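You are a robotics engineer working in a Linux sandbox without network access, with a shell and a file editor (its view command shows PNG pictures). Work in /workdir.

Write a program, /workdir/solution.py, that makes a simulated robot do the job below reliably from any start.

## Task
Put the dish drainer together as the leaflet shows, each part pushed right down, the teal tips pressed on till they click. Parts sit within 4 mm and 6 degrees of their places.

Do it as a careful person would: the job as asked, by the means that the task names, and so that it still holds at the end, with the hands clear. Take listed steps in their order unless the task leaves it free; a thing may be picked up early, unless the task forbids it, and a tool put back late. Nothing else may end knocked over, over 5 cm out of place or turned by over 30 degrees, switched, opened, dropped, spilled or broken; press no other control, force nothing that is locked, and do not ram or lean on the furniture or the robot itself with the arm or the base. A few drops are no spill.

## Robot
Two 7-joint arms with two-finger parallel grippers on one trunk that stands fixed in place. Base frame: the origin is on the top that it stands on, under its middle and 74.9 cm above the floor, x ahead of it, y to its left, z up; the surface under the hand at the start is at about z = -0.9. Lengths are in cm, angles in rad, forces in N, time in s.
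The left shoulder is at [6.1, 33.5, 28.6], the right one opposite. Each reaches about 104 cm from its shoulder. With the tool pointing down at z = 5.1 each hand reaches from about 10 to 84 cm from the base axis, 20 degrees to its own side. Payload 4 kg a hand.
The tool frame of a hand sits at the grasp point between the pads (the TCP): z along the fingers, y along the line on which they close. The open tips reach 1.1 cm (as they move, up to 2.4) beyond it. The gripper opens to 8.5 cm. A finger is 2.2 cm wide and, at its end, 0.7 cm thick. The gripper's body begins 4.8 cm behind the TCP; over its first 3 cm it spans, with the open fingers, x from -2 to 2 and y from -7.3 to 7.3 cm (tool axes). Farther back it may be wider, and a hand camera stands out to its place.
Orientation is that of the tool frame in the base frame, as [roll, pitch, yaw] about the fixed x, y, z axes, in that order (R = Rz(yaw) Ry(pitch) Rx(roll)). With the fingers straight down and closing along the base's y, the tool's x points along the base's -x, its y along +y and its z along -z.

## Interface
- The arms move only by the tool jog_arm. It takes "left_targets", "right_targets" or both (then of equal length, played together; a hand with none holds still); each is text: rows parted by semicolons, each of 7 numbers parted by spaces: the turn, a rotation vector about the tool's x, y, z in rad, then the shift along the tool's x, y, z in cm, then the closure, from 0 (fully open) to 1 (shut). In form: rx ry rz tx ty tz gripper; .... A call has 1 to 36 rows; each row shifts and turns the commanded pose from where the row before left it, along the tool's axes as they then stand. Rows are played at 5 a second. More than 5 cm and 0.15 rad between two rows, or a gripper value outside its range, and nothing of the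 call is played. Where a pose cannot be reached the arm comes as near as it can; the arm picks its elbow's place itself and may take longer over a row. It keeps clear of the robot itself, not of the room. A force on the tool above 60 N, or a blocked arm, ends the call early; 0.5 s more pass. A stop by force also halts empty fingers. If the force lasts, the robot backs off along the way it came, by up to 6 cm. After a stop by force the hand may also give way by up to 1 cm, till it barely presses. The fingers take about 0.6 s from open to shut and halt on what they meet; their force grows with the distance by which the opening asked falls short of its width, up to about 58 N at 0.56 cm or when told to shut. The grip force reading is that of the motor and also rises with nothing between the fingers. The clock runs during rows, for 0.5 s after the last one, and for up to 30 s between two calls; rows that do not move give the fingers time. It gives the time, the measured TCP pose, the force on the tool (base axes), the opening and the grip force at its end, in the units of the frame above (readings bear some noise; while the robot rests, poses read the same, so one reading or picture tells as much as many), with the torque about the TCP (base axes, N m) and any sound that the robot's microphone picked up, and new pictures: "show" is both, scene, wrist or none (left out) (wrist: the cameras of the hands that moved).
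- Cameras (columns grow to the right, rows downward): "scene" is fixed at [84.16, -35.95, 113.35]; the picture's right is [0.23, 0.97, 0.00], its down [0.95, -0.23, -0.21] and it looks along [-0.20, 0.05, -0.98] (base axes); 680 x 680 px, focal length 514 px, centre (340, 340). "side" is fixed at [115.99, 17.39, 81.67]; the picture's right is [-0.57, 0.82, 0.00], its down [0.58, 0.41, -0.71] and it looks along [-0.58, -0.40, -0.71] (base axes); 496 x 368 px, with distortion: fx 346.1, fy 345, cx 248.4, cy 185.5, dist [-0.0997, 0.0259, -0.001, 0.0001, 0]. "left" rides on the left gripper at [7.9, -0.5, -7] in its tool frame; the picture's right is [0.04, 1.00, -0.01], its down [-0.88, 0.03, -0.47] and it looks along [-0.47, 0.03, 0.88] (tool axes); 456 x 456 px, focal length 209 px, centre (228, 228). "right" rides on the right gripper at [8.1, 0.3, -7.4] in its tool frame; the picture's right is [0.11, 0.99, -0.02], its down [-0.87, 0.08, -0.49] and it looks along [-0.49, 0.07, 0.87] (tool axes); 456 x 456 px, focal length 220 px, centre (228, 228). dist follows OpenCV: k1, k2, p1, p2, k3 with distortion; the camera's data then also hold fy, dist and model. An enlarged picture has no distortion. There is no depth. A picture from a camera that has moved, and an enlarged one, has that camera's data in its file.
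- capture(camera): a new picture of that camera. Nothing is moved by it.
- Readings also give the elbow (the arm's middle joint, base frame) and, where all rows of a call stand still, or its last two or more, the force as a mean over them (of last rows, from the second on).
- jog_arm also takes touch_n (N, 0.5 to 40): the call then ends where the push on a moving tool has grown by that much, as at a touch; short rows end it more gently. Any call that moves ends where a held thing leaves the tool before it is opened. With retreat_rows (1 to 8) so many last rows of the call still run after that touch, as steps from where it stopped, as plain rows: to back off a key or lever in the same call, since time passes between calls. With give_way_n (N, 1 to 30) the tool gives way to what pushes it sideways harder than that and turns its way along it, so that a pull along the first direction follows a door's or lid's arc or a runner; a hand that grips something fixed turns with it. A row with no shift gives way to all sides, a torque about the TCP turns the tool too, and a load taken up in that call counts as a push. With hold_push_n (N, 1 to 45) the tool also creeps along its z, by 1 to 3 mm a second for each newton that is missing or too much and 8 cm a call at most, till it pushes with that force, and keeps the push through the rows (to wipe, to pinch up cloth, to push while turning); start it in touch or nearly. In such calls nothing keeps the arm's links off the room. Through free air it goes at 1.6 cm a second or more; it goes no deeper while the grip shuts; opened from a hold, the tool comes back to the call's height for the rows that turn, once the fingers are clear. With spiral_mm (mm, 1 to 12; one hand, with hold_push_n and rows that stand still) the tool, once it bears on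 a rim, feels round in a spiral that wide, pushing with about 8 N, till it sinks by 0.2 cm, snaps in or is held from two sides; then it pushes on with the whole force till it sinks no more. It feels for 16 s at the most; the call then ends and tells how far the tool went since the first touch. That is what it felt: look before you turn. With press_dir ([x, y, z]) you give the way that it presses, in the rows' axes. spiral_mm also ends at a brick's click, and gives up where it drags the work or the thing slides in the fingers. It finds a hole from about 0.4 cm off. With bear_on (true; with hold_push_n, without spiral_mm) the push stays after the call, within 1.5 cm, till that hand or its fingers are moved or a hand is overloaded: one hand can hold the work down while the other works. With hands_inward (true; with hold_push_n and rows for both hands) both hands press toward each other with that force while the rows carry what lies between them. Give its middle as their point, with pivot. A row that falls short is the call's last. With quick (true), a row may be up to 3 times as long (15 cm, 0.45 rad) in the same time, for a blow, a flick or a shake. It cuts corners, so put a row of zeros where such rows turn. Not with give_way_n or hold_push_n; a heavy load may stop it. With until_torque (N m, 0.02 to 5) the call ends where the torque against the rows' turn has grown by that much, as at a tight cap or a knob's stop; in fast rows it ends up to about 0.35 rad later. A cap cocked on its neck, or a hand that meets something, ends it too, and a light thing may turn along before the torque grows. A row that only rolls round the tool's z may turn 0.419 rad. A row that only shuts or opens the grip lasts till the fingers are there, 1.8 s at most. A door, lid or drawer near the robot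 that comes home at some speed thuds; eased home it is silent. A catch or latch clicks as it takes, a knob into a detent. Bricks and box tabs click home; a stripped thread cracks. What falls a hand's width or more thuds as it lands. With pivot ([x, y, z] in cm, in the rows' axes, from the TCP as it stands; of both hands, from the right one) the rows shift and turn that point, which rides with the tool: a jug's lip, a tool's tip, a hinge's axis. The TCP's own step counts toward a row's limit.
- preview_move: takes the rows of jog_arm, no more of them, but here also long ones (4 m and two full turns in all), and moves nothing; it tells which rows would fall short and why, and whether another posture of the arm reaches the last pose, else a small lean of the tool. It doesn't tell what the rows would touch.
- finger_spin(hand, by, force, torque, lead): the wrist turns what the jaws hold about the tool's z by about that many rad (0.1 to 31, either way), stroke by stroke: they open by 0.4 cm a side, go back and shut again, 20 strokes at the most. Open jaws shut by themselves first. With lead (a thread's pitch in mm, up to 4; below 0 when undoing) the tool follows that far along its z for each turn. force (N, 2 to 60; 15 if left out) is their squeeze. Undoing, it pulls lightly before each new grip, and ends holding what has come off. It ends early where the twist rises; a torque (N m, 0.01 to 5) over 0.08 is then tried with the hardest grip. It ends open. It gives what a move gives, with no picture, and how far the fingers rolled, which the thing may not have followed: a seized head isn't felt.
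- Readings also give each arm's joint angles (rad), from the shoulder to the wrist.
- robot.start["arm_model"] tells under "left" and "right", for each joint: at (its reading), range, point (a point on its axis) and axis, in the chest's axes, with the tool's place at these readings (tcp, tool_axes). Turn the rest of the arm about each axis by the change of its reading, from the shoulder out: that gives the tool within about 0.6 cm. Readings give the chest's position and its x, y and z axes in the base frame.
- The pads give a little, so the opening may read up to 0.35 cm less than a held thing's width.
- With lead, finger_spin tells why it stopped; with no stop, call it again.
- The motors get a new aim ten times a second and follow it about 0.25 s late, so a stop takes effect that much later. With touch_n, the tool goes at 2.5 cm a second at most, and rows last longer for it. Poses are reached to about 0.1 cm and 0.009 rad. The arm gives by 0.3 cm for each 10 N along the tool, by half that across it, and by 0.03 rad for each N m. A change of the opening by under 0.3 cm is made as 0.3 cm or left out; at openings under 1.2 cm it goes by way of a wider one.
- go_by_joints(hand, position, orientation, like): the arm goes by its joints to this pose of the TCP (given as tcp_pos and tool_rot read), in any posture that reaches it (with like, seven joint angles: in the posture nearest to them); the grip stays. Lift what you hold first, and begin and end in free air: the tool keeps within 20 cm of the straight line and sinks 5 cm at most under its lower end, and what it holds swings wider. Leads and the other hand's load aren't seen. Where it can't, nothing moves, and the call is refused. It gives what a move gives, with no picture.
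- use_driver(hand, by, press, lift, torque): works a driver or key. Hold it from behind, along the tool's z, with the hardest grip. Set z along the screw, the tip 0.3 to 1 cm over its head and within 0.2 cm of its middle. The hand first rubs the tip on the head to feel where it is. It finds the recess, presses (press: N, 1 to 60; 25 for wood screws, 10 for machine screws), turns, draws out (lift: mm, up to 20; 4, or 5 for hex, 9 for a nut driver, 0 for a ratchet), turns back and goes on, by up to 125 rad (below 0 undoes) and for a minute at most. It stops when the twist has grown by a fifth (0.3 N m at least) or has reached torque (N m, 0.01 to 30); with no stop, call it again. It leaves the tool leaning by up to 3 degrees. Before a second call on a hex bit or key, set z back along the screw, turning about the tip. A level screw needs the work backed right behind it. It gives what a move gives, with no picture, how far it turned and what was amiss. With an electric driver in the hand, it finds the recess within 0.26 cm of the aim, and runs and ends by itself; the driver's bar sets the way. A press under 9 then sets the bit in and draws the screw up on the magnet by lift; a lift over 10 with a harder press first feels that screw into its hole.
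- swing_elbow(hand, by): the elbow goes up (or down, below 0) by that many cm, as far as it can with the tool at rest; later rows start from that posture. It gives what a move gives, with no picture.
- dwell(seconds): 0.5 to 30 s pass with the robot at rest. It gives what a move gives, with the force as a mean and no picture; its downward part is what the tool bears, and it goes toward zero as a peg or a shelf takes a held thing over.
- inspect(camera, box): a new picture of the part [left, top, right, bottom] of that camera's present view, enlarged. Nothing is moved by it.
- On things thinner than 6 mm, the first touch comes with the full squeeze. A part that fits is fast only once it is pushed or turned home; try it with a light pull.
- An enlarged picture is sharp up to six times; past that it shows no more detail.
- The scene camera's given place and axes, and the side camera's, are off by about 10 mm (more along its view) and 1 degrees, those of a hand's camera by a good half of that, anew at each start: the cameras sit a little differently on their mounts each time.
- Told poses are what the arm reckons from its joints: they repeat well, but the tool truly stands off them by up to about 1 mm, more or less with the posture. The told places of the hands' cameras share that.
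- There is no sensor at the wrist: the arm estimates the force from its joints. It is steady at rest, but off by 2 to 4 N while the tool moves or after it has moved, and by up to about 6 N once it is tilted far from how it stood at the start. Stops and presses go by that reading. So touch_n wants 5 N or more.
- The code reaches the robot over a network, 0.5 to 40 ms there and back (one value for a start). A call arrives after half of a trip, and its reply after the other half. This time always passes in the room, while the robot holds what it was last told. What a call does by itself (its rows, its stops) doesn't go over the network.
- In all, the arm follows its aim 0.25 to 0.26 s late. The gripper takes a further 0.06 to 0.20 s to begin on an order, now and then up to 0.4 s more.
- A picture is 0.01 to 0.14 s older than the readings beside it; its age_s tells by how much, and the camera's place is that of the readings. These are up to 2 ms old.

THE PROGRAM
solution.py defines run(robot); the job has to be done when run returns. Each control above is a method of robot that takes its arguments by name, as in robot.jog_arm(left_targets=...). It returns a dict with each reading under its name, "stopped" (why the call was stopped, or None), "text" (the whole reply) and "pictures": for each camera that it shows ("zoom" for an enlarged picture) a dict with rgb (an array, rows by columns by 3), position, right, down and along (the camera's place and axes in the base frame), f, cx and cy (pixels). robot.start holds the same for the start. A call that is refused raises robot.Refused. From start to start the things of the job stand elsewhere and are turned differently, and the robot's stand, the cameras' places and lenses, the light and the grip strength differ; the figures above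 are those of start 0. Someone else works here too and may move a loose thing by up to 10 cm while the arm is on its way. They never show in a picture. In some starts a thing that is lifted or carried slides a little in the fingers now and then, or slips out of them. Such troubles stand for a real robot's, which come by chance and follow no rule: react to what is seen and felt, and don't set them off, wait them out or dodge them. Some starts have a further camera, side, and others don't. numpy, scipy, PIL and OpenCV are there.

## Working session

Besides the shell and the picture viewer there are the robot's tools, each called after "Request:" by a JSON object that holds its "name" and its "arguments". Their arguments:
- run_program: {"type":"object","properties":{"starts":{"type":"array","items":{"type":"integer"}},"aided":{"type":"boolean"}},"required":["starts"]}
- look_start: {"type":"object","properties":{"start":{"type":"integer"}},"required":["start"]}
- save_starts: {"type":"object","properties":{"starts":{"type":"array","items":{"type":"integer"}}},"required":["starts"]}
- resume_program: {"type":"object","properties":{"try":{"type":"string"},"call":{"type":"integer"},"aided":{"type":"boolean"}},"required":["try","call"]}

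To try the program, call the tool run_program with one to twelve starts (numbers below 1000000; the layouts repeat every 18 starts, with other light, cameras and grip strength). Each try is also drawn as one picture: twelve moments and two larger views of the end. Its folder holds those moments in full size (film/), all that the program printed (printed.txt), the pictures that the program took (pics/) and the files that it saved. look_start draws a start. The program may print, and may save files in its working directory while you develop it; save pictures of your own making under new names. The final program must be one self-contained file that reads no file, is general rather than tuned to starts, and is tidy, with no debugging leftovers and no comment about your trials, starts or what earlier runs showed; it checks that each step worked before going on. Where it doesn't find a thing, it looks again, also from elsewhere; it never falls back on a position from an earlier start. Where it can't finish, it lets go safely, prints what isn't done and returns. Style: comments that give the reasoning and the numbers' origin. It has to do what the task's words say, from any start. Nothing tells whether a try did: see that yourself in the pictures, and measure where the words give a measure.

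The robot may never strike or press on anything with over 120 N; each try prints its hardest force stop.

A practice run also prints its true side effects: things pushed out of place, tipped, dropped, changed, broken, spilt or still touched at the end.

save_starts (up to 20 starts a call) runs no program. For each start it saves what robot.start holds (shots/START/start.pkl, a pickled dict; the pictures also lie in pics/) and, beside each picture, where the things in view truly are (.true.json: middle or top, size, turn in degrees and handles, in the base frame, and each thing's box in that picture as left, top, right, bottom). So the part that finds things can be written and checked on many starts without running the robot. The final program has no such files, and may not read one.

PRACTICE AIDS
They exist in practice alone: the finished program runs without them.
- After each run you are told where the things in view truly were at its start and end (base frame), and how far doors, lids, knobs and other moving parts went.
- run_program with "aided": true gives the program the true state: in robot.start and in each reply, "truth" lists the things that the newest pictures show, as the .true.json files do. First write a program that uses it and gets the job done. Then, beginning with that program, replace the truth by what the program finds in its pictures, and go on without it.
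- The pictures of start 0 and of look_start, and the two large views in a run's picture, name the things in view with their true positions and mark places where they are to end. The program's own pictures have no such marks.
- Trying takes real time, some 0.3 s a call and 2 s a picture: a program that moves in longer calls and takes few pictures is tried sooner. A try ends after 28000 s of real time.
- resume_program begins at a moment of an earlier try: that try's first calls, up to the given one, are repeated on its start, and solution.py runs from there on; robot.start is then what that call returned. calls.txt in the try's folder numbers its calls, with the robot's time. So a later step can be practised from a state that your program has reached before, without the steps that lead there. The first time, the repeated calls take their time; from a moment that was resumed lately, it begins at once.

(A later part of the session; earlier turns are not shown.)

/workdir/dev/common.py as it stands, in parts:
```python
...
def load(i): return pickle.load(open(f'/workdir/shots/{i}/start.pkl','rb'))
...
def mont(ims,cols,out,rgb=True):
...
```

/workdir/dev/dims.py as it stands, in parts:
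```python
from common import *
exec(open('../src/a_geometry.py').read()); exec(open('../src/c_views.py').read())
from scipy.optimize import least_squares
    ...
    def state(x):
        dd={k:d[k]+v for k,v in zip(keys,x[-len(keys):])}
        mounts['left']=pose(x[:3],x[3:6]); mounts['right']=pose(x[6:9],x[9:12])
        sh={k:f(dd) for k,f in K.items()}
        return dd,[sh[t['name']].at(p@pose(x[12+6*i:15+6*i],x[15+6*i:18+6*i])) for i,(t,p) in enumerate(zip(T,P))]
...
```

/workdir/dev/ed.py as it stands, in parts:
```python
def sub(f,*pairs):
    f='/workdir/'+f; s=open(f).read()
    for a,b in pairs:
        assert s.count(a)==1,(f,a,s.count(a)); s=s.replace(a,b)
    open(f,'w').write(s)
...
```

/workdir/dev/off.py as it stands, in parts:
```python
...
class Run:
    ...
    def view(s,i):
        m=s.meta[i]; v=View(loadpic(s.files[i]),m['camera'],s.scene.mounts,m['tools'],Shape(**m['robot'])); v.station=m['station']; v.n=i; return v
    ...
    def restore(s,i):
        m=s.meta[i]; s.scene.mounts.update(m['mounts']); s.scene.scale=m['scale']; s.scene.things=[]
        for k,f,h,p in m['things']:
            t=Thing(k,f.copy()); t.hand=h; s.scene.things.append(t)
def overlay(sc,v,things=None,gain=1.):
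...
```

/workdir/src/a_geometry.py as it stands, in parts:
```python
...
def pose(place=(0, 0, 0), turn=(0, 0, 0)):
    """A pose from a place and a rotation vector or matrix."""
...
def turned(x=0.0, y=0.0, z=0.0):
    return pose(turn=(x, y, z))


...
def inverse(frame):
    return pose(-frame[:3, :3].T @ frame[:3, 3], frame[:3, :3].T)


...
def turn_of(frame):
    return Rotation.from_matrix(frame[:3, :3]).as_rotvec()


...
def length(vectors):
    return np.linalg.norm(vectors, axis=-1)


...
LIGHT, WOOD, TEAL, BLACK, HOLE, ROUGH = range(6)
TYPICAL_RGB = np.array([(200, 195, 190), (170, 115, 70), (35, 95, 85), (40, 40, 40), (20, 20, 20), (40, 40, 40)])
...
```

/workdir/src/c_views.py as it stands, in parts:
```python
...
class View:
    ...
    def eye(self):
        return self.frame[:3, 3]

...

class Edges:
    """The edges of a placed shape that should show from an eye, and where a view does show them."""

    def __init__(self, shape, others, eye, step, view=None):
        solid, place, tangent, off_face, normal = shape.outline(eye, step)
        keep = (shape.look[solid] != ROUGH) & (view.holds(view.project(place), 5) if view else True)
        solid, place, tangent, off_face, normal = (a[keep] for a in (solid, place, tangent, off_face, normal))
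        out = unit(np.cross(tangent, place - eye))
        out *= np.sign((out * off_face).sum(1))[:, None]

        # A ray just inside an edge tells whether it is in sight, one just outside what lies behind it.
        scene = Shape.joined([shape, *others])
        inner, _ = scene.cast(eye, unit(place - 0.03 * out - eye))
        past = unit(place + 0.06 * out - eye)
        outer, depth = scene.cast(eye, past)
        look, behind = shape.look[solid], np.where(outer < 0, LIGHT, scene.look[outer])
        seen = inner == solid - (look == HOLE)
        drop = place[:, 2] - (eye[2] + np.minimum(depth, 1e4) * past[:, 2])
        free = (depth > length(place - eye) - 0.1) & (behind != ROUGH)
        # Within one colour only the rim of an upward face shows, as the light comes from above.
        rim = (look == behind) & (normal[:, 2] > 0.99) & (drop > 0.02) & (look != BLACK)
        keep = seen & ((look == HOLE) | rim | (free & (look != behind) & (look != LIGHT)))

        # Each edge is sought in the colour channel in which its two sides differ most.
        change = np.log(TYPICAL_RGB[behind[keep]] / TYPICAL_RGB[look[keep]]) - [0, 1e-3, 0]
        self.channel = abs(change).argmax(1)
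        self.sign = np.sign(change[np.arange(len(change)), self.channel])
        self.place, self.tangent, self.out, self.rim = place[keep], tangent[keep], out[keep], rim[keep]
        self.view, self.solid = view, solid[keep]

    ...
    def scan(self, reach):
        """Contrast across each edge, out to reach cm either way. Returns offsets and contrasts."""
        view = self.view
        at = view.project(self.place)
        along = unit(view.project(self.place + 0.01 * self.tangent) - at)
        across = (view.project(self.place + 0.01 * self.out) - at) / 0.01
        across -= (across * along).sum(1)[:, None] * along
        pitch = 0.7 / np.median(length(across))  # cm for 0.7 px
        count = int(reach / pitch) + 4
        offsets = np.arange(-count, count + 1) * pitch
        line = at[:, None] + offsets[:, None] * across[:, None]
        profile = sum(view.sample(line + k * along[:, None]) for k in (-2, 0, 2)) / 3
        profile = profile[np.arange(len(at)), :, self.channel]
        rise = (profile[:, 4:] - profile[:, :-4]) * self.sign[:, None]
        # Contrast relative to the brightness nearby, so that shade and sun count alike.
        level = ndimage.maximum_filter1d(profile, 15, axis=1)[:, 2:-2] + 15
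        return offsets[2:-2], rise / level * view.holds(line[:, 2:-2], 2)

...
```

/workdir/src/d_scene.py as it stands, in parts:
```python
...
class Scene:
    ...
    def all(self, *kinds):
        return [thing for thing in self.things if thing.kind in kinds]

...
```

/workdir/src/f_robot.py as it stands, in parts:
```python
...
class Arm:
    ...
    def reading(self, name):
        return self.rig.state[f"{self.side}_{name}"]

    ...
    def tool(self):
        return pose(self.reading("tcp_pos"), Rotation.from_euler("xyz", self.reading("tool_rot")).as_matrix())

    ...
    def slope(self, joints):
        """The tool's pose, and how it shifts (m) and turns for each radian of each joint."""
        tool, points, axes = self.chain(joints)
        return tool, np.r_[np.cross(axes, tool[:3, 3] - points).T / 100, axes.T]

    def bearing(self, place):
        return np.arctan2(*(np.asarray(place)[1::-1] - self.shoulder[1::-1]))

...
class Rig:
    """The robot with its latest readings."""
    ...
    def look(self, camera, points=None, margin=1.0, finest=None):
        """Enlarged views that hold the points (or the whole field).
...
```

```bash
cd /workdir && cat dev/off.py dev/common.py dev/ed.py dev/show.sh dev/t4.py dev/dims2.py
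```

```text
from common import *
import time,sys
for _f in sorted(glob.glob('/workdir/src/[a-z]_*.py')): exec(compile(open(_f).read(),_f,'exec'))
np.set_printoptions(precision=3,suppress=True,linewidth=200,legacy='1.25')
def D(*a): print(*a)
NAMES={'drainer base':'base','tall black hoop':'tall hoop','low teal hoop':'low hoop','cutlery holder':'holder','black peg':'peg','teal tip':'tip','black divider':'divider'}
def true_things(T):
    return [Thing(NAMES[t['name']],pose(t['centre'][:2]+[t['foot_top_z'][0]],(0,0,np.radians(t['yaw']+90*('hoop' in t['name']))))) for t in T if t['name'] in NAMES]
class Run:
    def __init__(s,d):
        s.d=d=glob.glob('/workdir/runs/'+d)[0]; s.meta,s.calls=pickle.load(open(d+'/log.pkl','rb'))
        s.files=sorted(glob.glob(d+'/pics/*_zoom.png'),key=lambda f:int(os.path.basename(f).split('_')[0])); s.start=int(d.split('start')[1].split('_')[0])
        s.scene=Scene()
        L=[i for i in starts() if i%18==s.start%18][0]; s.T=sorted(truth(L),key=lambda t:t['name']!='drainer base')
    def view(s,i):
        m=s.meta[i]; v=View(loadpic(s.files[i]),m['camera'],s.scene.mounts,m['tools'],Shape(**m['robot'])); v.station=m['station']; v.n=i; return v
    def views(s,c0,c1): return [s.view(i) for i,m in enumerate(s.meta) if c0<=m['call']<=c1]
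    def restore(s,i):
        m=s.meta[i]; s.scene.mounts.update(m['mounts']); s.scene.scale=m['scale']; s.scene.things=[]
        for k,f,h,p in m['things']:
            t=Thing(k,f.copy()); t.hand=h; s.scene.things.append(t)
def overlay(sc,v,things=None,gain=1.):
    im=np.clip(v.rgb*gain,0,255).astype(np.uint8)
    for t in sc.things if things is None else things:
        e=sc.edges(t,v)
        if len(e):
            o,c=e.measure(.15)
            for p,oo,cc in zip(v.project(e.place),o,c): cv2.circle(im,(int(p[0]*16),int(p[1]*16)),10,(0,255,0) if cc>.4 and abs(oo)<max(.06,.8*v.pixel_at(e.place)) else (255,0,0),-1,cv2.LINE_AA,4)
    cv2.putText(im,f'{v.n} {v.camera}',(3,14),0,.5,(255,255,0),1)
    return cv2.resize(im,(456,456*im.shape[0]//im.shape[1]),interpolation=cv2.INTER_AREA)
import json,pickle,numpy as np,glob,os,cv2
def starts(): return sorted(int(x) for x in os.listdir('/workdir/shots'))
def load(i): return pickle.load(open(f'/workdir/shots/{i}/start.pkl','rb'))
def truth(i):
    th={}
    for f in glob.glob(f'/workdir/shots/{i}/pics/*.true.json'):
        for t in json.load(open(f))['things']:
            th[(t['name'],tuple(t['centre']))]=t
    return list(th.values())
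def loadpic(f):
    f=f.replace('.png','')
    p=json.load(open(f+'.json'))
    for k in ('position','right','down','along','dist'):
        if k in p: p[k]=np.array(p[k],float)
    p['rgb']=cv2.imread(f+'.png')[:,:,::-1].copy()
    return p
def mont(ims,cols,out,rgb=True):
    h=max(i.shape[0] for i in ims); w=max(i.shape[1] for i in ims)
    L=[]
    for i in ims:
        if i.ndim==2: i=np.dstack([i]*3)
        c=np.zeros((h,w,3),np.uint8); c[:i.shape[0],:i.shape[1]]=i; L.append(c)
    while len(L)%cols: L.append(np.zeros_like(L[0]))
    m=np.vstack([np.hstack(L[i:i+cols]) for i in range(0,len(L),cols)])
    cv2.imwrite(out,m[:,:,::-1] if rgb else m)
def sub(f,*pairs):
    f='/workdir/'+f; s=open(f).read()
    for a,b in pairs:
        assert s.count(a)==1,(f,a,s.count(a)); s=s.replace(a,b)
    open(f,'w').write(s)
def between(f,a,b,new):
    f='/workdir/'+f; s=open(f).read(); assert s.count(a)==1,(a,s.count(a)); i=s.index(a); j=s.index(b,i+len(a)) if b else len(s)
    open(f,'w').write(s[:i]+new+s[j:])
#!/bin/bash
grep -v -e ' guess' -e confirm -e 'touch; the c' -e 'hand): the force on the tool changed' -e released /workdir/runs/$1/dev.txt | sed 's/np.float64//g; s/  */ /g; s/\[ /[/g; s/ \]/]/g; s/\b0\./\./g' | cut -c1-${2:-220}
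from off import *
class Fake:
    Refused=Exception
    def __init__(s,i): s.start=load(i)
for i in [int(a) for a in sys.argv[1:]] or [26 if i==8 else i for i in range(18)]:
    T=sorted(truth(i),key=lambda t:t['name']!='drainer base'); sc=Scene(); rig=Rig(Fake(i),sc); sc.things=true_things(T); sc.scale=T[0]['size'][0]/30
    P=Planner(rig); t=time.time(); out=[]
    for pl in leaflet():
        parts=[p for p in sc.all(pl.kind) if not p.place]
        if not parts: continue
        p=P.plan(parts,pl.frame(sc))
        if p is None: out.append('NONE'); part=parts[0]
        else:
            part=p.part; tl=np.degrees(np.arccos(-p.pick[2,2]))
            out.append('%s%.1f'%(p.arm.side[0],p.cost)+('/%.0f'%tl if tl>1 else ''))
        pl.part=part; part.place=pl; part.frame=pl.frame(sc)
    print(i,' '.join(o+(' |' if k in(2,5,6,7,11) else '') for k,o in enumerate(out)),'%.0fs'%(time.time()-t),flush=True)
from off import *
import off
def tray(p,kind):
    hx,hy=(p['hx'],p['hy'])
    s=[box((-hx+.2, -hy+.2, 0), (hx-.2, hy-.2, .45), WOOD),*off._walls(0, 0, hx, hy, p['th'], 0, p['top'], WOOD)]
    if kind=='hoop tray':
        s+=[q for x in (-p['sx'],0,p['sx']) for y in (-p['sy']-4,-p['sy']+4,p['sy']-4,p['sy']+4) for q in off._socket(x,y,.45,p['st'],p['bore'],p['out'],WOOD)]
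    else:
        s+=off._walls(p['dx'],p['dy'],p['dhx'],p['dhy'],p['dth'],.45,p['dt'],WOOD)
        s+=[q for y in (-1.5,-.5,.5,1.5) for q in off._socket(p['sx'],y*p['sp']+p['sy'],.45,p['st'],p['bore'],p['out'],WOOD)]
    return Shape.of(s)
P={'hoop tray':dict(hx=10.65,hy=11.4,th=.5,top=1.4,sx=6.2,sy=5.3,st=2.2,bore=.45,out=.8),
   'peg tray':dict(hx=10.65,hy=11.4,th=.5,top=1.4,sx=-7.1,sy=0,sp=5,st=2.1,bore=.65,out=1.,dx=5.5,dy=-7,dhx=3.1,dhy=.6,dth=.3,dt=2.3)}
data={k:[] for k in P}
for name in ('007_start0','007_start26'):
  for side in ('left','right'):
    r=Run(name); sc=r.scene; TT=true_things(r.T); s0=r.T[0]['size'][0]/30
    V,W=(r.views(25,43),r.views(46,56)) if side=='left' else (r.views(58,76),r.views(79,90))
    sc.things=TT; base=TT[0]; sc.scale=s0
    sc.fit({base:leeway(1,1,.0001,.03)},V,FROM_AFAR,sway=.03,mount=(side,MOUNT_ERROR))
    k='peg tray' if side=='left' else 'hoop tray'
    SHAPES[k]=tray(P[k],k)
    C=np.mean([t.frame[:3,3] for t in TT[1:] if ('hoop' in t.kind)==(side=='right')],0)
    t=Thing(k,Planes(W,C,18).flat_guesses(k,sc.scale,sc.table)[0][1]); sc.things.append(t)
    print(sc.fit({t:leeway(1,.01,1e-4,.05)},W,FROM_GUESS)[t]); data[k].append((sc,t,W))
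for k,p in P.items():
    names=list(p); n=len(names)
    for reach in (.3,.3,.3,.2,.2,.15,.15):
        SHAPES[k]=tray(p,k); A=np.eye(n+12)*30; b=np.zeros(n+12)
        for j in (2,3,4,8,9,10): A[n+j,n+j]=1e12
        for di,(sc,t,W) in enumerate(data[k]):
            S0=sc.shape(t); SS=[tray({**p,q:p[q]+.01},k).at(t.frame,sc.scale) for q in names]
            for v in W:
                e=sc.edges(t,v); m,c=e.measure(reach); w=c/(1+(m/(.3*reach+.03))**2)/.05**2/10
                loc=np.einsum('ni,nij->nj',e.place-S0.centre[e.solid],S0.axes[e.solid])/S0.half[e.solid]
                J=np.zeros((len(e),n+12))
                for i,S in enumerate(SS):
                    J[:,i]=((np.einsum('nj,nij->ni',loc*S.half[e.solid],S.axes[e.solid])+S.centre[e.solid]-e.place)*e.out).sum(1)/.01
                J[:,n+6*di:n+6*di+6]=e.slope(t.frame)
                A+=J.T@(J*w[:,None]); b+=J.T@(m*w)
        x=np.linalg.solve(A,b)
        for i,q in enumerate(names): p[q]+=x[i]
        for di,(sc,t,W) in enumerate(data[k]): t.frame=t.frame@pose(*x[n+6*di:n+6*di+6].reshape(2,3))
    print(k,{a:round(float(b),2) for a,b in p.items()},[sc.match(t,W) for sc,t,W in data[k]])
mont([overlay(sc,v,[t]) for k in P for sc,t,W in data[k] for v in (W[0],W[3])],4,'/tmp/m.png')
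```

```bash
cd /workdir && dev/show.sh 010_start10 170 | awk '/PLAN 6/,0' | head -150
```

```text
 350.8 #300 === PLAN 6 holder left cost .0 at [56.356 32.833 -.013] grasp [-. . 8.307] [-. . -1.] open 7.4
 358.2 #302 lookout [26.961 -10.135 32.]
 367.1 #305 pre-grasp .99 455 [-.012 .041 .066] [-.001 .002 -.001]
 373.8 #308 gripped 5.8 of 5.79 86.4 [-.1, 1.7, 4.7] [.037 -.005 .]
 380.5 #314 sight base .78/411 [.02 -.046 -.056] [-. -. -.004]; holder .96/561 [.056 -.059 -.029] [.007 .003 .002]; sway [.012 .172 -.155]
 380.5 #314 miss [-.033 .121 2.947] tilt .004 opening 5.8
 382.0 #317 sight base .78/428 [-.015 .012 .] [-. -. -.]; holder .90/561 [-.006 -.047 -.031] [.004 -.001 .002]; sway [.023 .146 -.141]
 382.0 #317 miss [-.02 .038 1.82] tilt .003 opening 5.8
 385.4 #319 touch -.08 [-.005 .014 -.08] [1.3, 2.0, .4]
 386.5 #320 push 20 [-.145 .104 -.04] [4.6, .3, 15.9] 5.8
 388.6 #322 push 42.0 [-.395 .324 -.08] [6.3, -2.4, 38.4] 5.8
 391.2 #324 push 0 [-.225 .184 -.08] [-2.6, 4.6, 2.2] 5.8
 395.4 #330 CHECK ((.8895800933125972), 643) [-.017 -.028 -.08] [.001 . .002]
 395.4 #330 === PLAN 7 divider left cost .5 at [67.137 32.747 .051] grasp [-. . 11.569] [-. -. -1.] open 2.0
 399.2 #332 pre-grasp .9 236 [-.025 .055 -.001] [-. -.004 .009]
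 404.2 #335 gripped .4 of .41 82.6 [-.7, .8, 1.4] [. -.047 -.059]
 413.3 #341 sight holder .93/479 [-.058 -.01 -.11] [.003 .001 .003]; base .90/316 [-.069 -.035 -.045] [-. -. .002]; divider .42/255 [-.286 -.363 -.233] [.042 -.036 -.018]
 413.3 #341 miss [.364 .265 9.801] tilt .054 opening .4
 414.8 #344 sight holder .98/506 [-.017 .004 .085] [.019 -. .001]; base .88/241 [.05 -.028 .043] [. -. .003]; divider .53/254 [-.389 -.414 -.074] [.024 -.029 -.017]; sway
 414.8 #344 miss [.05 .103 8.213] tilt .018 opening .4
 416.2 #347 sight holder .90/485 [.018 .005 -.052] [-.017 -.001 -.001]; base .87/283 [-.061 .043 -.026] [-. -. -.006]; divider .58/256 [-.324 -.424 -.035] [.027 -.026 -.0
 416.2 #347 miss [.024 -.111 8.501] tilt .020 opening .4
 420.2 #350 touch 8.35 [.019 -.02 8.348] [-.1, .0, .4]
 423.7 #353 RETRY 8.35 [-.151 -.01 8.368] [1.2, 1.1, -.6]
 427.3 #356 RETRY 8.36 [.099 -.05 8.358] [.9, 1.0, 1.8]
 430.8 #359 RETRY 8.35 [-.061 -.18 8.358] [.6, 1.2, 1.1]
 434.7 #362 RETRY 7.71 [.019 .22 7.708] [-.6, 1.1, 1.1]
 438.2 #365 RETRY 7.69 [-.161 .14 7.698] [.7, 2.3, .3]
 441.7 #368 RETRY 7.67 [.179 .04 7.678] [-1.9, 4.2, .2]
 442.8 #369 push 20 [.119 .13 7.668] [1.3, .1, 15.0] .4
 445.0 #371 push 42.0 [.029 .24 7.638] [3.0, -3.9, 39.5] .4
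 448.5 #374 push 0 [.299 -.01 7.838] [-.8, 3.6, -1.4] .4
 453.2 #380 CHECK ((.559322033898305), 118) [.215 .29 -.111] [.043 .032 -.024]
 453.2 #380 === PLAN 8 peg left cost .5 at [51.33 20.799 -.007] grasp [-.166 .044 8.789] [.144 -.039 -.989] open 2.8
 453.2 #380 lookout [30.024 -46.509 32.]
 465.7 #384 pre-grasp .94 112 [-.007 .021 .] [-.007 .001 -.]
 472.2 #387 gripped 1.24 of 1.24 86.7 [1.5, 1.6, .1] [.084 -.063 -.005]
 479.4 #393 sight base .92/929 [.101 .055 -.057] [. -. .003]; peg .95/126 [-.02 .027 -.127] [-.002 -.003 -.]; sway [-.061 -.073 -.231]
 479.4 #393 miss [-.049 -.044 3.674] tilt .005 opening 1.24
 480.7 #396 sight base .89/895 [.011 .001 -.06] [. -. .001]; peg .94/126 [.033 .05 -.093] [-.003 .004 -.]; sway [-.084 -.081 -.176]
 480.7 #396 miss [.097 -.057 2.53] tilt .007 opening 1.24
 481.9 #399 sight base .88/892 [.022 .003 .005] [. -. .]; peg .94/126 [.029 .019 -.108] [-.002 .002 .]; sway [-.088 -.083 -.202]
 481.9 #399 miss [.012 -.005 2.537] tilt .003 opening 1.24
 487.0 #402 touch 1.16 [.034 -.052 1.158] [.4, 1.6, -1.0]
 490.1 #404 push 20 [-.406 .488 .128] [5.6, -2.6, 18.1] 1.24
 492.6 #405 > jog_arm {} stopped in row 7 (left hand): the arm was blocked; the commanded pose is now the measured {'stops so far': 1}
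 492.6 #405 push 42.0 [-.546 .708 .108] [-1.3, 2.2, -.1] 1.24
 492.6 #405 push 0 [-.546 .708 .108] [-1.3, 2.2, -.1] 1.24
 493.7 #406 > jog_arm {} {'stops so far': 1}
 495.0 #407 > jog_arm {} {'stops so far': 1}
 496.0 #408 > jog_arm {} {'stops so far': 1}
 497.6 #409 > jog_arm {} {'stops so far': 1}
 497.6 #411 CHECK ((.4380952380952381), 210) [.121 -.477 -.265] [-.044 .046 .003]
 497.6 #411 === PLAN 9 peg left cost .2 at [59.426 21.386 .057] grasp [-. . 8.802] [. -. -1.] open 2.8
 501.3 #412 > jog_arm {} {'stops so far': 1}
 501.3 #413 pre-grasp .99 126 [-.056 .152 -.006] [.001 .001 -.]
 502.4 #414 > jog_arm {} {'stops so far': 1}
 506.0 #415 > jog_arm {'touch_n': 9.0} {'stops so far': 1}
 507.3 #416 > jog_arm {} {'stops so far': 1}
 507.3 #416 gripped 1.2 of 1.24 86.3 [-.5, 2.3, .2] [-.039 .032 -.027]
 509.4 #417 > jog_arm {} {'stops so far': 1}
 510.9 #418 > jog_arm {} {'stops so far': 1}
 513.4 #419 > jog_arm {} {'stops so far': 1}
 515.1 #420 > jog_arm {} {'stops so far': 1}
 515.1 #422 sight base .55/818 [.01 -.066 -.118] [. . -.001]; peg .97/140 [.12 -.002 -.048] [. .001 .]; sway [-.041 -.145 -.198]
 515.1 #422 miss [.016 .017 3.618] tilt .001 opening 1.2
 516.4 #423 > jog_arm {} {'stops so far': 1}
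 519.3 #425 touch 2.11 [.01 .001 2.108] [.4, .4, 1.0]
 520.2 #426 > jog_arm {} {'stops so far': 1}
 523.0 #428 RETRY 2.13 [-.1 -.079 2.128] [1.0, 1.1, 1.0]
 524.1 #429 > jog_arm {} {'stops so far': 1}
 527.0 #431 RETRY 2.14 [.13 .081 2.138] [.6, 1.7, .0]
 528.0 #432 > jog_arm {} {'stops so far': 1}
 531.0 #434 RETRY 2.15 [.11 -.179 2.148] [.2, 1.7, -.4]
 531.9 #435 > jog_arm {} {'stops so far': 1}
 534.7 #437 RETRY 2.13 [-.08 .021 2.138] [1.0, 2.0, .7]
 535.6 #438 > jog_arm {} {'stops so far': 1}
 538.5 #440 RETRY 2.11 [-.14 -.179 2.108] [-.4, 1.7, 1.4]
 539.4 #441 > jog_arm {} {'stops so far': 1}
 542.4 #443 RETRY 2.11 [.19 .121 2.108] [.0, 1.7, -.7]
 543.9 #444 > jog_arm {} {'stops so far': 1}
 543.9 #444 push 20 [.14 .211 2.108] [3.2, -1.5, 19.5] 1.2
 546.1 #445 > jog_arm {} stopped in row 6 (left hand): the arm was blocked; the commanded pose is now the measured {'stops so far': 2}
 546.1 #445 push 42.0 [.01 .491 2.108] [.2, 1.4, -.2] 1.2
 546.1 #445 push 0 [.01 .491 2.108] [.2, 1.4, -.2] 1.2
 547.2 #446 > jog_arm {} {'stops so far': 2}
 548.3 #447 > jog_arm {} {'stops so far': 2}
 549.3 #448 > jog_arm {} {'stops so far': 2}
 550.8 #449 > jog_arm {} {'stops so far': 2}
 550.8 #451 CHECK ((.2727272727272727), 209) [.007 .103 .599] [-.006 .008 -.001]
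 550.8 #451 === PLAN 10 peg left cost .0 at [56.503 20.443 .016] grasp [-. . 8.802] [-. -. -1.] open 2.8
 553.5 #452 > jog_arm {} {'stops so far': 2}
 553.5 #453 pre-grasp .97 115 [-.074 .064 .] [-.007 .002 -.]
 555.2 #454 > jog_arm {} {'stops so far': 2}
 558.6 #455 > jog_arm {'touch_n': 9.0} {'stops so far': 2}
 560.0 #456 > jog_arm {} {'stops so far': 2}
 560.0 #456 gripped 1.2 of 1.24 86.4 [1.2, 1.2, .7] [-.001 -.005 .018]
 561.3 #457 > jog_arm {} {'stops so far': 2}
 562.8 #458 > jog_arm {} {'stops so far': 2}
 564.9 #459 > jog_arm {} {'stops so far': 2}
 566.6 #460 > jog_arm {} {'stops so far': 2}
 566.6 #462 sight base .57/701 [.074 .05 -.075] [. . -.]; peg .95/131 [.03 -.015 -.11] [.002 -.006 -.]; sway [-.043 -.106 -.128]
 566.6 #462 miss [.03 -.023 3.663] tilt .008 opening 1.2
 568.0 #463 > jog_arm {} {'stops so far': 2}
 570.7 #465 touch 2.18 [.067 -.061 2.183] [1.1, .9, .0]
 571.6 #466 > jog_arm {} {'stops so far': 2}
 574.5 #468 RETRY 2.18 [-.053 -.181 2.183] [.1, 2.2, 1.0]
 575.4 #469 > jog_arm {} {'stops so far': 2}
 578.2 #471 RETRY 2.18 [.087 .099 2.183] [.2, 1.7, .2]
 579.2 #472 > jog_arm {} {'stops so far': 2}
 581.9 #474 RETRY 2.18 [.157 -.111 2.183] [1.3, 2.2, .9]
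 582.9 #475 > jog_arm {} {'stops so far': 2}
 585.7 #477 RETRY 2.17 [-.053 .059 2.173] [.0, .8, .5]
 586.6 #478 > jog_arm {} {'stops so far': 2}
 589.6 #480 RETRY 2.17 [-.103 -.261 2.173] [1.0, .9, 1.7]
 590.5 #481 > jog_arm {} {'stops so far': 2}
 593.4 #483 RETRY 2.17 [.137 .169 2.173] [.8, .1, .5]
 594.9 #484 > jog_arm {} {'stops so far': 2}
 594.9 #484 push 20 [.057 .239 2.153] [2.6, -.6, 19.2] 1.2
 596.6 #485 > jog_arm {} {'stops so far': 2}
 596.6 #485 push 42.0 [-.203 .449 2.153] [4.6, -2.5, 41.3] 1.2
 599.1 #486 > jog_arm {} {'stops so far': 2}
 599.1 #486 push 0 [.037 .279 2.173] [-1.1, 2.0, 2.5] 1.2
 600.2 #487 > jog_arm {} {'stops so far': 2}
 601.3 #488 > jog_arm {} {'stops so far': 2}
 602.2 #489 > jog_arm {} {'stops so far': 2}
 603.8 #490 > jog_arm {} {'heard': 'thud', 'stops so far': 2}
 603.8 #492 CHECK ((.1702127659574468), 188) [.058 -.057 .404] [-.032 -.063 .002]
 603.8 #492 === PLAN 11 peg left cost .1 at [68.13 21.681 .008] grasp [. . 8.802] [-. -. -1.] open 2.8
 606.4 #493 > jog_arm {} {'stops so far': 2}
 606.4 #494 pre-grasp .99 138 [-.087 .158 .003] [-. -. -.]
 607.6 #495 > jog_arm {} {'stops so far': 2}
 611.0 #496 > jog_arm {'touch_n': 9.0} {'stops so far': 2}
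 612.4 #497 > jog_arm {} {'stops so far': 2}
 612.4 #497 gripped 1.24 of 1.24 86.8 [.7, 1.5, .6] [.079 .023 .013]
 613.7 #498 > jog_arm {} {'stops so far': 2}
 615.2 #499 > jog_arm {} {'stops so far': 2}
 617.1 #500 > jog_arm {} {'stops so far': 2}
 618.8 #501 > jog_arm {} {'stops so far': 2}
 618.8 #503 sight base .59/552 [.007 .212 -.059] [. . .002]; peg .94/125 [-.19 -.032 -.074] [.001 -.013 -.]; sway [-.022 -.151 -.143]
 618.8 #503 miss [-.095 -.109 3.618] tilt .011 opening 1.24
 620.2 #504 > jog_arm {} {'stops so far': 2}
 620.2 #506 sight base .60/529 [.014 -.009 .013] [. . .001]; peg .96/118 [-.201 -.015 .065] [.001 -.003 .]; sway [.006 -.072 -.122]
 620.2 #506 miss [-.022 -.015 2.424] tilt .013 opening 1.24
 621.5 #507 > jog_arm {} {'stops so far': 2}
 624.3 #509 touch 2.06 [.08 -.048 2.056] [1.1, 1.6, -.7]
 625.3 #510 > jog_arm {} {'stops so far': 2}
 628.0 #512 RETRY 2.05 [.05 -.148 2.046] [.3, .6, .4]
 628.9 #513 > jog_arm {} {'stops so far': 2}
 631.7 #515 RETRY 2.09 [.14 .072 2.086] [.9, .8, .7]
```

View /workdir/runs/010_start10/film.png

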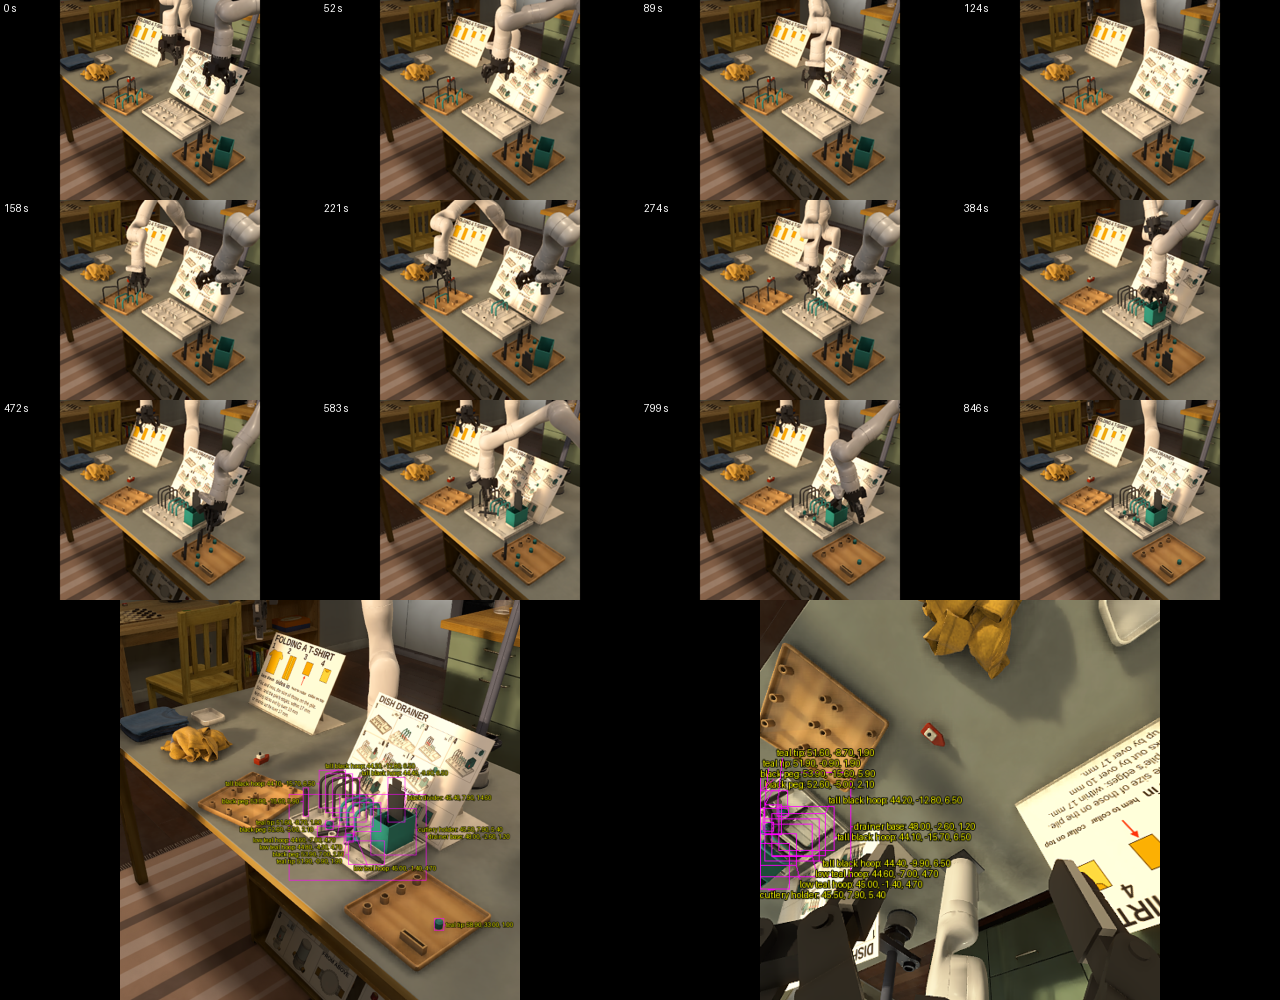

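```bash
cd /workdir && cat dev/t6.py; sed -i "s/-e released/-e released -e \"{'stops so far': [0-9]*}\$\"/" dev/show.sh; cat dev/show.sh; dev/show.sh 010_start1 170 | awk '/PLAN 11/,0' | head -70
```

```text
from off import *
from scipy.optimize import nnls
class Fake:
    Refused=Exception
    def __init__(s,i): s.start=load(i)
A=[];B=[];L=[]
for n in (1,10):
    r=Run(f'010_start{n}'); rig=Rig(Fake(n),Scene())
    for name,k,rep,_ in r.calls:
        side=[s for s in rig.arms if s+'_targets' in k]
        if not side: rig.state.update(rep); continue
        arm=rig.arms[side[0]]; W=lambda: np.r_[arm.reading('force'),arm.reading('torque')]
        t0,w0,st=arm.tool,W(),rig.state['stopped']; rig.state.update(rep); w=W()-w0
        if rep['stopped'] or st or abs(w[2])<10: continue
        c=t0
        for row in k[side[0]+'_targets'].split(';'):
            row=np.array(row.split(),float); c=c@pose(row[3:6],row[:3])
        d=np.r_[(arm.tool-c)[:3,3]/100,turn_of(arm.tool@inverse(c))]; J=arm.slope(arm.joints)[1]
        dq=np.linalg.pinv(J)@d; tq=J.T@w
        M=J*tq; V=np.array([1,1,1,.3,.3,.3]); A.append(M*V[:,None]); B.append(d*V); L.append((arm.side[0],round(arm.stretch(t0)),(d*100).round(1),w.round(1),(arm.tool-t0)[:3,3].round(2)))
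for l in L[::max(1,len(L)//10)][:11]: print(*l)
A=np.concatenate(A);B=np.concatenate(B); x,_=nnls(A,B); print(1/x,((A@x-B).reshape(-1,6)*100).std(0))
G=np.array([[1,0]]*4+[[0,1]]*3); y,_=nnls(A@G,B); print(1/y,((A@G@y-B).reshape(-1,6)*100).std(0))
#!/bin/bash
grep -v -e ' guess' -e confirm -e 'touch; the c' -e 'hand): the force on the tool changed' -e released -e "{'stops so far': [0-9]*}$" /workdir/runs/$1/dev.txt | sed 's/np.float64//g; s/  */ /g; s/\[ /[/g; s/ \]/]/g; s/\b0\./\./g' | cut -c1-${2:-220}
 570.6 #465 === PLAN 11 peg left cost .1 at [58.982 24.04 -.531] grasp [. . 8.548] [-. -. -1.] open 2.8
 573.5 #467 pre-grasp .98 144 [.004 .073 -.004] [.003 .001 -.]
 579.3 #470 gripped 1.2 of 1.20 91.4 [-.5, -1.5, 1.3] [-.068 .013 -.087]
 586.0 #476 sight base .85/498 [.05 .006 .073] [. -. .]; peg .97/126 [.132 .013 -.032] [-.002 .003 .]; sway [.003 .105 .065]
 586.0 #476 miss [.045 -.041 3.436] tilt .006 opening 1.2
 587.3 #479 sight base .83/492 [-.016 -.008 .031] [. -. .]; peg .95/120 [.076 .01 -.039] [-.002 .001 .]; sway [.02 .133 .059]
 587.3 #479 miss [-.087 -.001 2.522] tilt .005 opening 1.2
 588.7 #482 sight base .84/493 [.007 -.004 -.] [. -. .]; peg .95/121 [.086 .011 -.044] [-.002 .002 .]; sway [.016 .13 .058]
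 588.7 #482 miss [-.076 -.005 2.547] tilt .005 opening 1.2
 592.4 #484 touch .40 [-.001 -.024 .397] [-.9, .0, 5.8]
 594.4 #486 push 20 [-.011 .036 .027] [4.5, -3.5, 19.3] 1.2
 596.6 #487 push 42.0 [-.111 .076 .057] [.4, .1, -.2] 1.2
 596.6 #487 push 0 [-.111 .076 .057] [.4, .1, -.2] 1.2
 601.3 #493 CHECK ((.9885714285714285), 175) [.006 -.005 -.059] [-.009 .005 -.001]
 601.3 #493 === PLAN 12 tip left cost 1.0 at [49.351 21.688 -.594] grasp [-.245 .141 2.772] [.129 -.075 -.989] open 3.3
 604.3 #495 pre-grasp 1.0 74 [.079 -.175 .002] [. -.001 -.]
 613.0 #498 gripped 1.68 of 1.70 91.4 [.0, -2.4, 2.3] [.121 .005 .019]
 621.4 #504 sight peg .98/185 [.022 -.007 -.039] [-.04 -.038 -.]; base .83/519 [.006 .067 -.066] [. -. .001]; tip .90/49 [.033 -.004 -.324] [-.002 .02 .]; sway [.069 .069
 621.4 #504 miss [.351 -.35 2.892] tilt .022 opening 1.64
 622.7 #507 sight peg .99/172 [-.022 -.044 -.013] [-.006 . -.]; base .83/531 [-.014 -.006 -.011] [. -. .]; tip .88/50 [.012 .009 -.32] [-.005 .024 .001]; sway [.092 .058 
 622.7 #507 miss [.064 -.054 1.51] tilt .063 opening 1.64
 624.1 #510 sight peg .99/172 [.007 -.008 -.005] [-.001 . -.]; base .82/531 [.009 -.001 -.006] [. -. -.]; tip .90/50 [.024 .01 -.34] [-.005 .025 .]; sway [.089 .051 .043]
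 624.1 #510 miss [.036 -.066 1.507] tilt .062 opening 1.64
 628.5 #513 touch .86 [.113 -.142 .856] [.4, -1.2, 9.3]
 632.4 #516 RETRY .85 [.063 -.222 .846] [.3, -.4, 7.7]
 636.4 #519 RETRY .84 [.303 -.152 .836] [-.9, -.6, 8.1]
 638.6 #521 RETRY .71 [.263 -.202 .736] [-.7, -.5, 7.1]
 642.3 #524 RETRY .87 [.293 -.282 .846] [-.5, -1.2, 8.5]
 646.3 #527 RETRY .84 [.123 -.492 .836] [.1, -1.0, 8.4]
 651.6 #531 RETRY .83 [.453 -.192 .826] [.6, -1.5, 8.3]
 652.9 #532 > jog_arm {} {'heard': 'snap', 'stops so far': 4}
 653.8 #533 push 20 [.113 .168 .146] [1.0, -3.5, 21.0] 1.64
 656.2 #534 push 42.0 [-.147 .438 .126] [1.2, -1.7, .4] 1.64
 656.2 #534 push 0 [-.147 .438 .126] [1.2, -1.7, .4] 1.64
 660.9 #540 CHECK ((.948051948051948), 154) [-.05 .021 .007] [-.009 -.037 .]
 660.9 #540 === PLAN 13 tip left cost .9 at [56.121 27.063 -.602] grasp [-.273 -.073 2.772] [.144 .039 -.989] open 3.3
 664.6 #542 pre-grasp .11 73 [-.296 -.169 .002] [. -. -.]
 672.8 #545 gripped 1.64 of 1.70 91.5 [1.3, .0, 4.0] [.089 .021 .026]
 679.8 #551 sight peg .85/165 [.076 .034 .011] [-.01 -.028 .]; base .84/458 [.007 -.044 .009] [. -. .001]; tip .41/22 [.79 -.029 -.457] [-.027 .14 .]; sway [.051 .044 .05
 679.8 #551 miss [.633 -.711 3.106] tilt .145 opening 1.64
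 681.3 #554 sight peg .88/172 [-.022 -.08 -.011] [-.013 .008 -.]; base .80/468 [.005 -.009 .02] [. -. -.]; tip .52/52 [.709 .037 -.213] [-.045 .235 -.001]; sway [.038 .01
 681.3 #554 miss [-.099 .034 1.292] tilt .123 opening 1.64
 682.7 #557 sight peg .92/171 [-.034 -.004 .012] [-.007 .004 -.]; base .82/459 [-.01 .059 .031] [. -. -.001]; tip .54/24 [.406 .003 .074] [-.007 .044 .]; sway [.047 .05 .
 682.7 #557 miss [-.218 .195 1.231] tilt .167 opening 1.64
 688.1 #560 touch .84 [.047 -.089 .844] [-.2, -.5, .0]
 691.8 #563 RETRY .82 [.027 -.229 .824] [-.2, -.3, 8.9]
 695.8 #566 RETRY .82 [.147 .041 .824] [-.4, .1, .6]
 698.1 #568 RETRY .81 [.277 -.209 .834] [.4, -.2, 7.1]
 702.2 #571 RETRY .66 [.047 -.019 .644] [.5, .1, 6.9]
 704.4 #573 RETRY .73 [.017 -.249 .734] [-1.0, 1.3, 7.2]
 706.8 #575 RETRY .84 [.317 .041 .844] [-.1, .1, 9.4]
 708.1 #576 push 20 [.177 .281 .804] [.0, .1, 20.8] 1.64
 710.5 #577 push 42.0 [-.063 .381 .804] [.0, .2, 1.8] 1.64
 710.5 #577 push 0 [-.063 .381 .804] [.0, .2, 1.8] 1.64
 715.2 #583 CHECK ((.7346938775510204), 147) [.157 -.309 .388] [.073 .044 -.002]
 715.2 #583 === PLAN 14 tip left cost .1 at [53.531 25.085 -.61] grasp [. . 2.793] [-. -. -1.] open 3.3
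 718.2 #585 pre-grasp .27 73 [-.349 .043 -.002] [-.001 . -.]
 726.5 #588 gripped 1.68 of 1.70 91.5 [.2, -1.1, -.3] [.116 .031 -.058]
 733.0 #594 sight peg .98/169 [.034 -.053 .03] [-.005 -.009 -.]; base .78/421 [.034 -.03 .091] [. . -.002]; tip .84/49 [.396 -.006 -.132] [.006 -.006 -.]; sway [.004 .108
 733.0 #594 miss [.308 -.278 2.689] tilt .010 opening 1.68
 734.3 #597 sight peg .97/161 [.037 -.001 -.012] [.002 -.002 .]; base .75/398 [.028 .004 -.013] [. . -.004]; tip .86/50 [.39 .004 -.137] [.008 -.004 -.001]; sway [.045 .1
 734.3 #597 miss [.004 -.041 1.595] tilt .015 opening 1.68
 738.9 #600 touch .63 [.114 -.182 .633] [-.5, -.2, 6.9]
 742.4 #603 RETRY .62 [-.006 -.232 .623] [.6, .1, 4.3]
 744.6 #605 RETRY .56 [.154 .038 .563] [-.5, .3, 7.3]
 745.9 #606 > jog_arm {} {'heard': 'snap', 'stops so far': 6}
 746.9 #607 push 20 [-.076 .278 .013] [2.0, -2.2, 18.5] 1.68
 749.1 #608 push 42.0 [-.226 .398 .013] [1.3, -1.5, 1.8] 1.68
 749.1 #608 push 0 [-.226 .398 .013] [1.3, -1.5, 1.8] 1.68
 753.8 #614 CHECK ((.9652777777777778), 144) [.036 -.006 .066] [.003 -.002 -.]
```

```bash
cd /workdir/dev && cat > t6.py <<'EOF'
from off import *
from scipy.optimize import nnls
class Fake:
    Refused=Exception
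    def __init__(s,i): s.start=load(i)
A=[];B=[];L=[]
for n in (1,10):
    r=Run(f'010_start{n}'); rig=Rig(Fake(n),Scene())
    for name,k,rep,_ in r.calls:
        side=[s for s in rig.arms if s+'_targets' in k]
        if not side: rig.state.update(rep); continue
        arm=rig.arms[side[0]]; W=lambda: np.r_[arm.reading('force'),arm.reading('torque')]
        t0,w0,st=arm.tool,W(),rig.state['stopped']; rig.state.update(rep); w=W()-w0
        if rep['stopped'] or st or abs(w[2])<10: continue
        c=t0
        for row in k[side[0]+'_targets'].split(';'):
            row=np.array(row.split(),float); c=c@pose(row[3:6],row[:3])
        d=np.r_[(arm.tool-c)[:3,3]/100,turn_of(arm.tool@inverse(c))]; J=arm.slope(arm.joints)[1]
        tq=J.T@w; R=t0[:3,:3]; z=R[:,2]
        M=np.c_[J*tq, np.r_[z*(z@w[:3]),0,0,0], np.r_[w[:3]-z*(z@w[:3]),0,0,0], np.r_[0,0,0,w[3:]]]
        V=np.array([1,1,1,.3,.3,.3]); A.append(M*V[:,None]); B.append(d*V)
        Rb=turned(z=-arm.bearing(t0[:3,3]))[:3,:3]
        L.append((arm.side[0],round(length(t0[:2,3]-arm.shoulder[:2])),(Rb@d[:3]*100).round(2),(Rb@d[3:]).round(3),(Rb@w[:3]).round(1),(Rb@w[3:]).round(2),(Rb@(arm.tool-t0)[:3,3]).round(2)))
for l in [l for l in L if l[4][2]>0][::4][:22]: print(*l)
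A=np.concatenate(A);B=np.concatenate(B); x,_=nnls(A,B); print(1/x[:7],x[7:]*100,((A@x-B).reshape(-1,6)*100).std(0))
G=np.zeros((10,5));G[:4,0]=1;G[4:7,1]=1;G[7:,2:]=np.eye(3); y,_=nnls(A@G,B); print(1/y[:2],y[2:]*100,((A@G@y-B).reshape(-1,6)*100).std(0))
G=G[:,:2]; y,_=nnls(A@G,B); print(1/y[:2],((A@G@y-B).reshape(-1,6)*100).std(0))
EOF
python3 t6.py 2>&1 | sed 's/  */ /g' | cut -c1-200 | tail -30
```

```text
/workdir/dev/t6.py:25: RuntimeWarning: divide by zero encountered in divide
 A=np.concatenate(A);B=np.concatenate(B); x,_=nnls(A,B); print(1/x[:7],x[7:]*100,((A@x-B).reshape(-1,6)*100).std(0))
r 49 [ 0.7 -0.04 1.14] [-0.005 -0.021 0. ] [ 6.2 -0.8 16.6] [-0.11 0.01 0.03] [-0.1 -0.1 -0.02]
r 42 [ 0.66 -0.15 0.94] [-0. -0.02 -0.002] [ 7.8 -3.1 15.4] [-0.04 0.19 -0.01] [-0.1 -0.21 -0.02]
l 53 [ 0.41 -0.04 0.64] [ 0.003 -0.013 -0. ] [ 1.8 2.5 14.3] [-0.25 0.9 0.01] [-0. -0.01 -0.03]
l 69 [0.31 0.05 1.18] [ 0. -0.016 0.004] [ 0.1 0.1 11.4] [-0.01 0.06 0.11] [-0.27 0.07 -0.04]
r 46 [ 0.75 -0.07 1.17] [-0.008 -0.026 -0.002] [ 4.6 -1.1 21.4] [-0.12 -0.03 0.16] [-0.09 -0.13 -0.02]
l 48 [ 0.68 -0.05 1.23] [-0.001 -0.022 -0.002] [ 1.9 -0.7 19.5] [ 0.03 -0.27 -0.41] [-0.24 0. -0.04]
l 63 [ 0.54 -0.05 1.47] [-0.001 -0.024 0.001] [ 4.3 -0.7 15.5] [0.12 0.03 0.09] [-0.13 -0. -0.02]
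l 56 [0.48 0.21 1.22] [ 0.009 -0.013 0.004] [-0.9 4.5 19.3] [ 0.08 -0.1 0.26] [-0.53 -0.25 -1.68]
[2019.267 733.94 989.438 1108.282 416.454 295.439 inf] [0.024 0. 0.628] [0.079 0.076 0.119 0.112 0.11 0.076]
[856.962 370.808] [0.027 0. 0.707] [0.101 0.093 0.102 0.114 0.126 0.079]
[ 618.484 3755.801] [0.224 0.167 0.272 0.164 0.16 0.103]
```

```bash
cd /workdir && tail -n1 runs/010_start1/dev.txt runs/010_start10/dev.txt && cd dev && python3 - <<'EOF'
from ed import *
sub('src/c_views.py',
("""        # Each edge is sought in the colour channel in which its two sides differ most.
        change = np.log(TYPICAL_RGB[behind[keep]] / TYPICAL_RGB[look[keep]]) - [0, 1e-3, 0]
        self.channel = abs(change).argmax(1)
        self.sign = np.sign(change[np.arange(len(change)), self.channel])
""","""        self.mix, self.sign = EDGE_MIX[look[keep], behind[keep]], EDGE_SIGN[look[keep], behind[keep]]
"""),
("""        profile = profile[np.arange(len(at)), :, self.channel]
""","""        profile = np.einsum("npc,nc->np", profile, self.mix)
"""),
("""        level = ndimage.maximum_filter1d(profile, 15, axis=1)[:, 2:-2] + 15""","""        level = ndimage.maximum_filter1d(abs(profile), 15, axis=1)[:, 2:-2] + 15"""),
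('''class Edges:
''','''def _edge_mixes():
    """For each pair of looks, the mix of colours in which they differ most, and which way."""
    change = np.log(TYPICAL_RGB[None] / TYPICAL_RGB[:, None]) - [0, 1e-3, 0]
    mix = np.eye(3)[abs(change).argmax(-1)]
    # Teal in shade is darker than black in the light, so these two are told apart by hue.
    mix[TEAL, BLACK] = mix[BLACK, TEAL] = (-1, 1, 0)
    return mix, np.sign((mix * change).sum(-1))


EDGE_MIX, EDGE_SIGN = _edge_mixes()


class Edges:
'''))
EOF
cat > /tmp/a.py <<'EOF'
from off import *
ims=[]
for n in (1,10):
    r=Run(f'010_start{n}'); sc=r.scene
    idx=[i for i,m in enumerate(r.meta) if any(k=='divider' and h for k,f,h,p in m['things'])]
    print(idx)
    for i in (idx[0]-1,idx[0],idx[1]):
        r.restore(i); ims.append(overlay(sc,r.view(i),sc.all('divider'),1.6))
mont(ims,3,'/tmp/m.png')
EOF
PYTHONPATH=. python3 /tmp/a.py
```

```text
==> runs/010_start1/dev.txt <==
 765.1 #619 real 970 s; calls 899 s of which pictures 79 s (208)

==> runs/010_start10/dev.txt <==
 845.5 #676 real 1059 s; calls 987 s of which pictures 72 s (210)Traceback (most recent call last):
  File "/tmp/a.py", line 1, in <module>
    from off import *
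  File "/workdir/dev/off.py", line 1, in <module>
    from common import *
  File "/workdir/dev/common.py", line 1, in <module>
    import json,pickle,numpy as np,glob,os,cv2
ModuleNotFoundError: No module named 'cv2'
```

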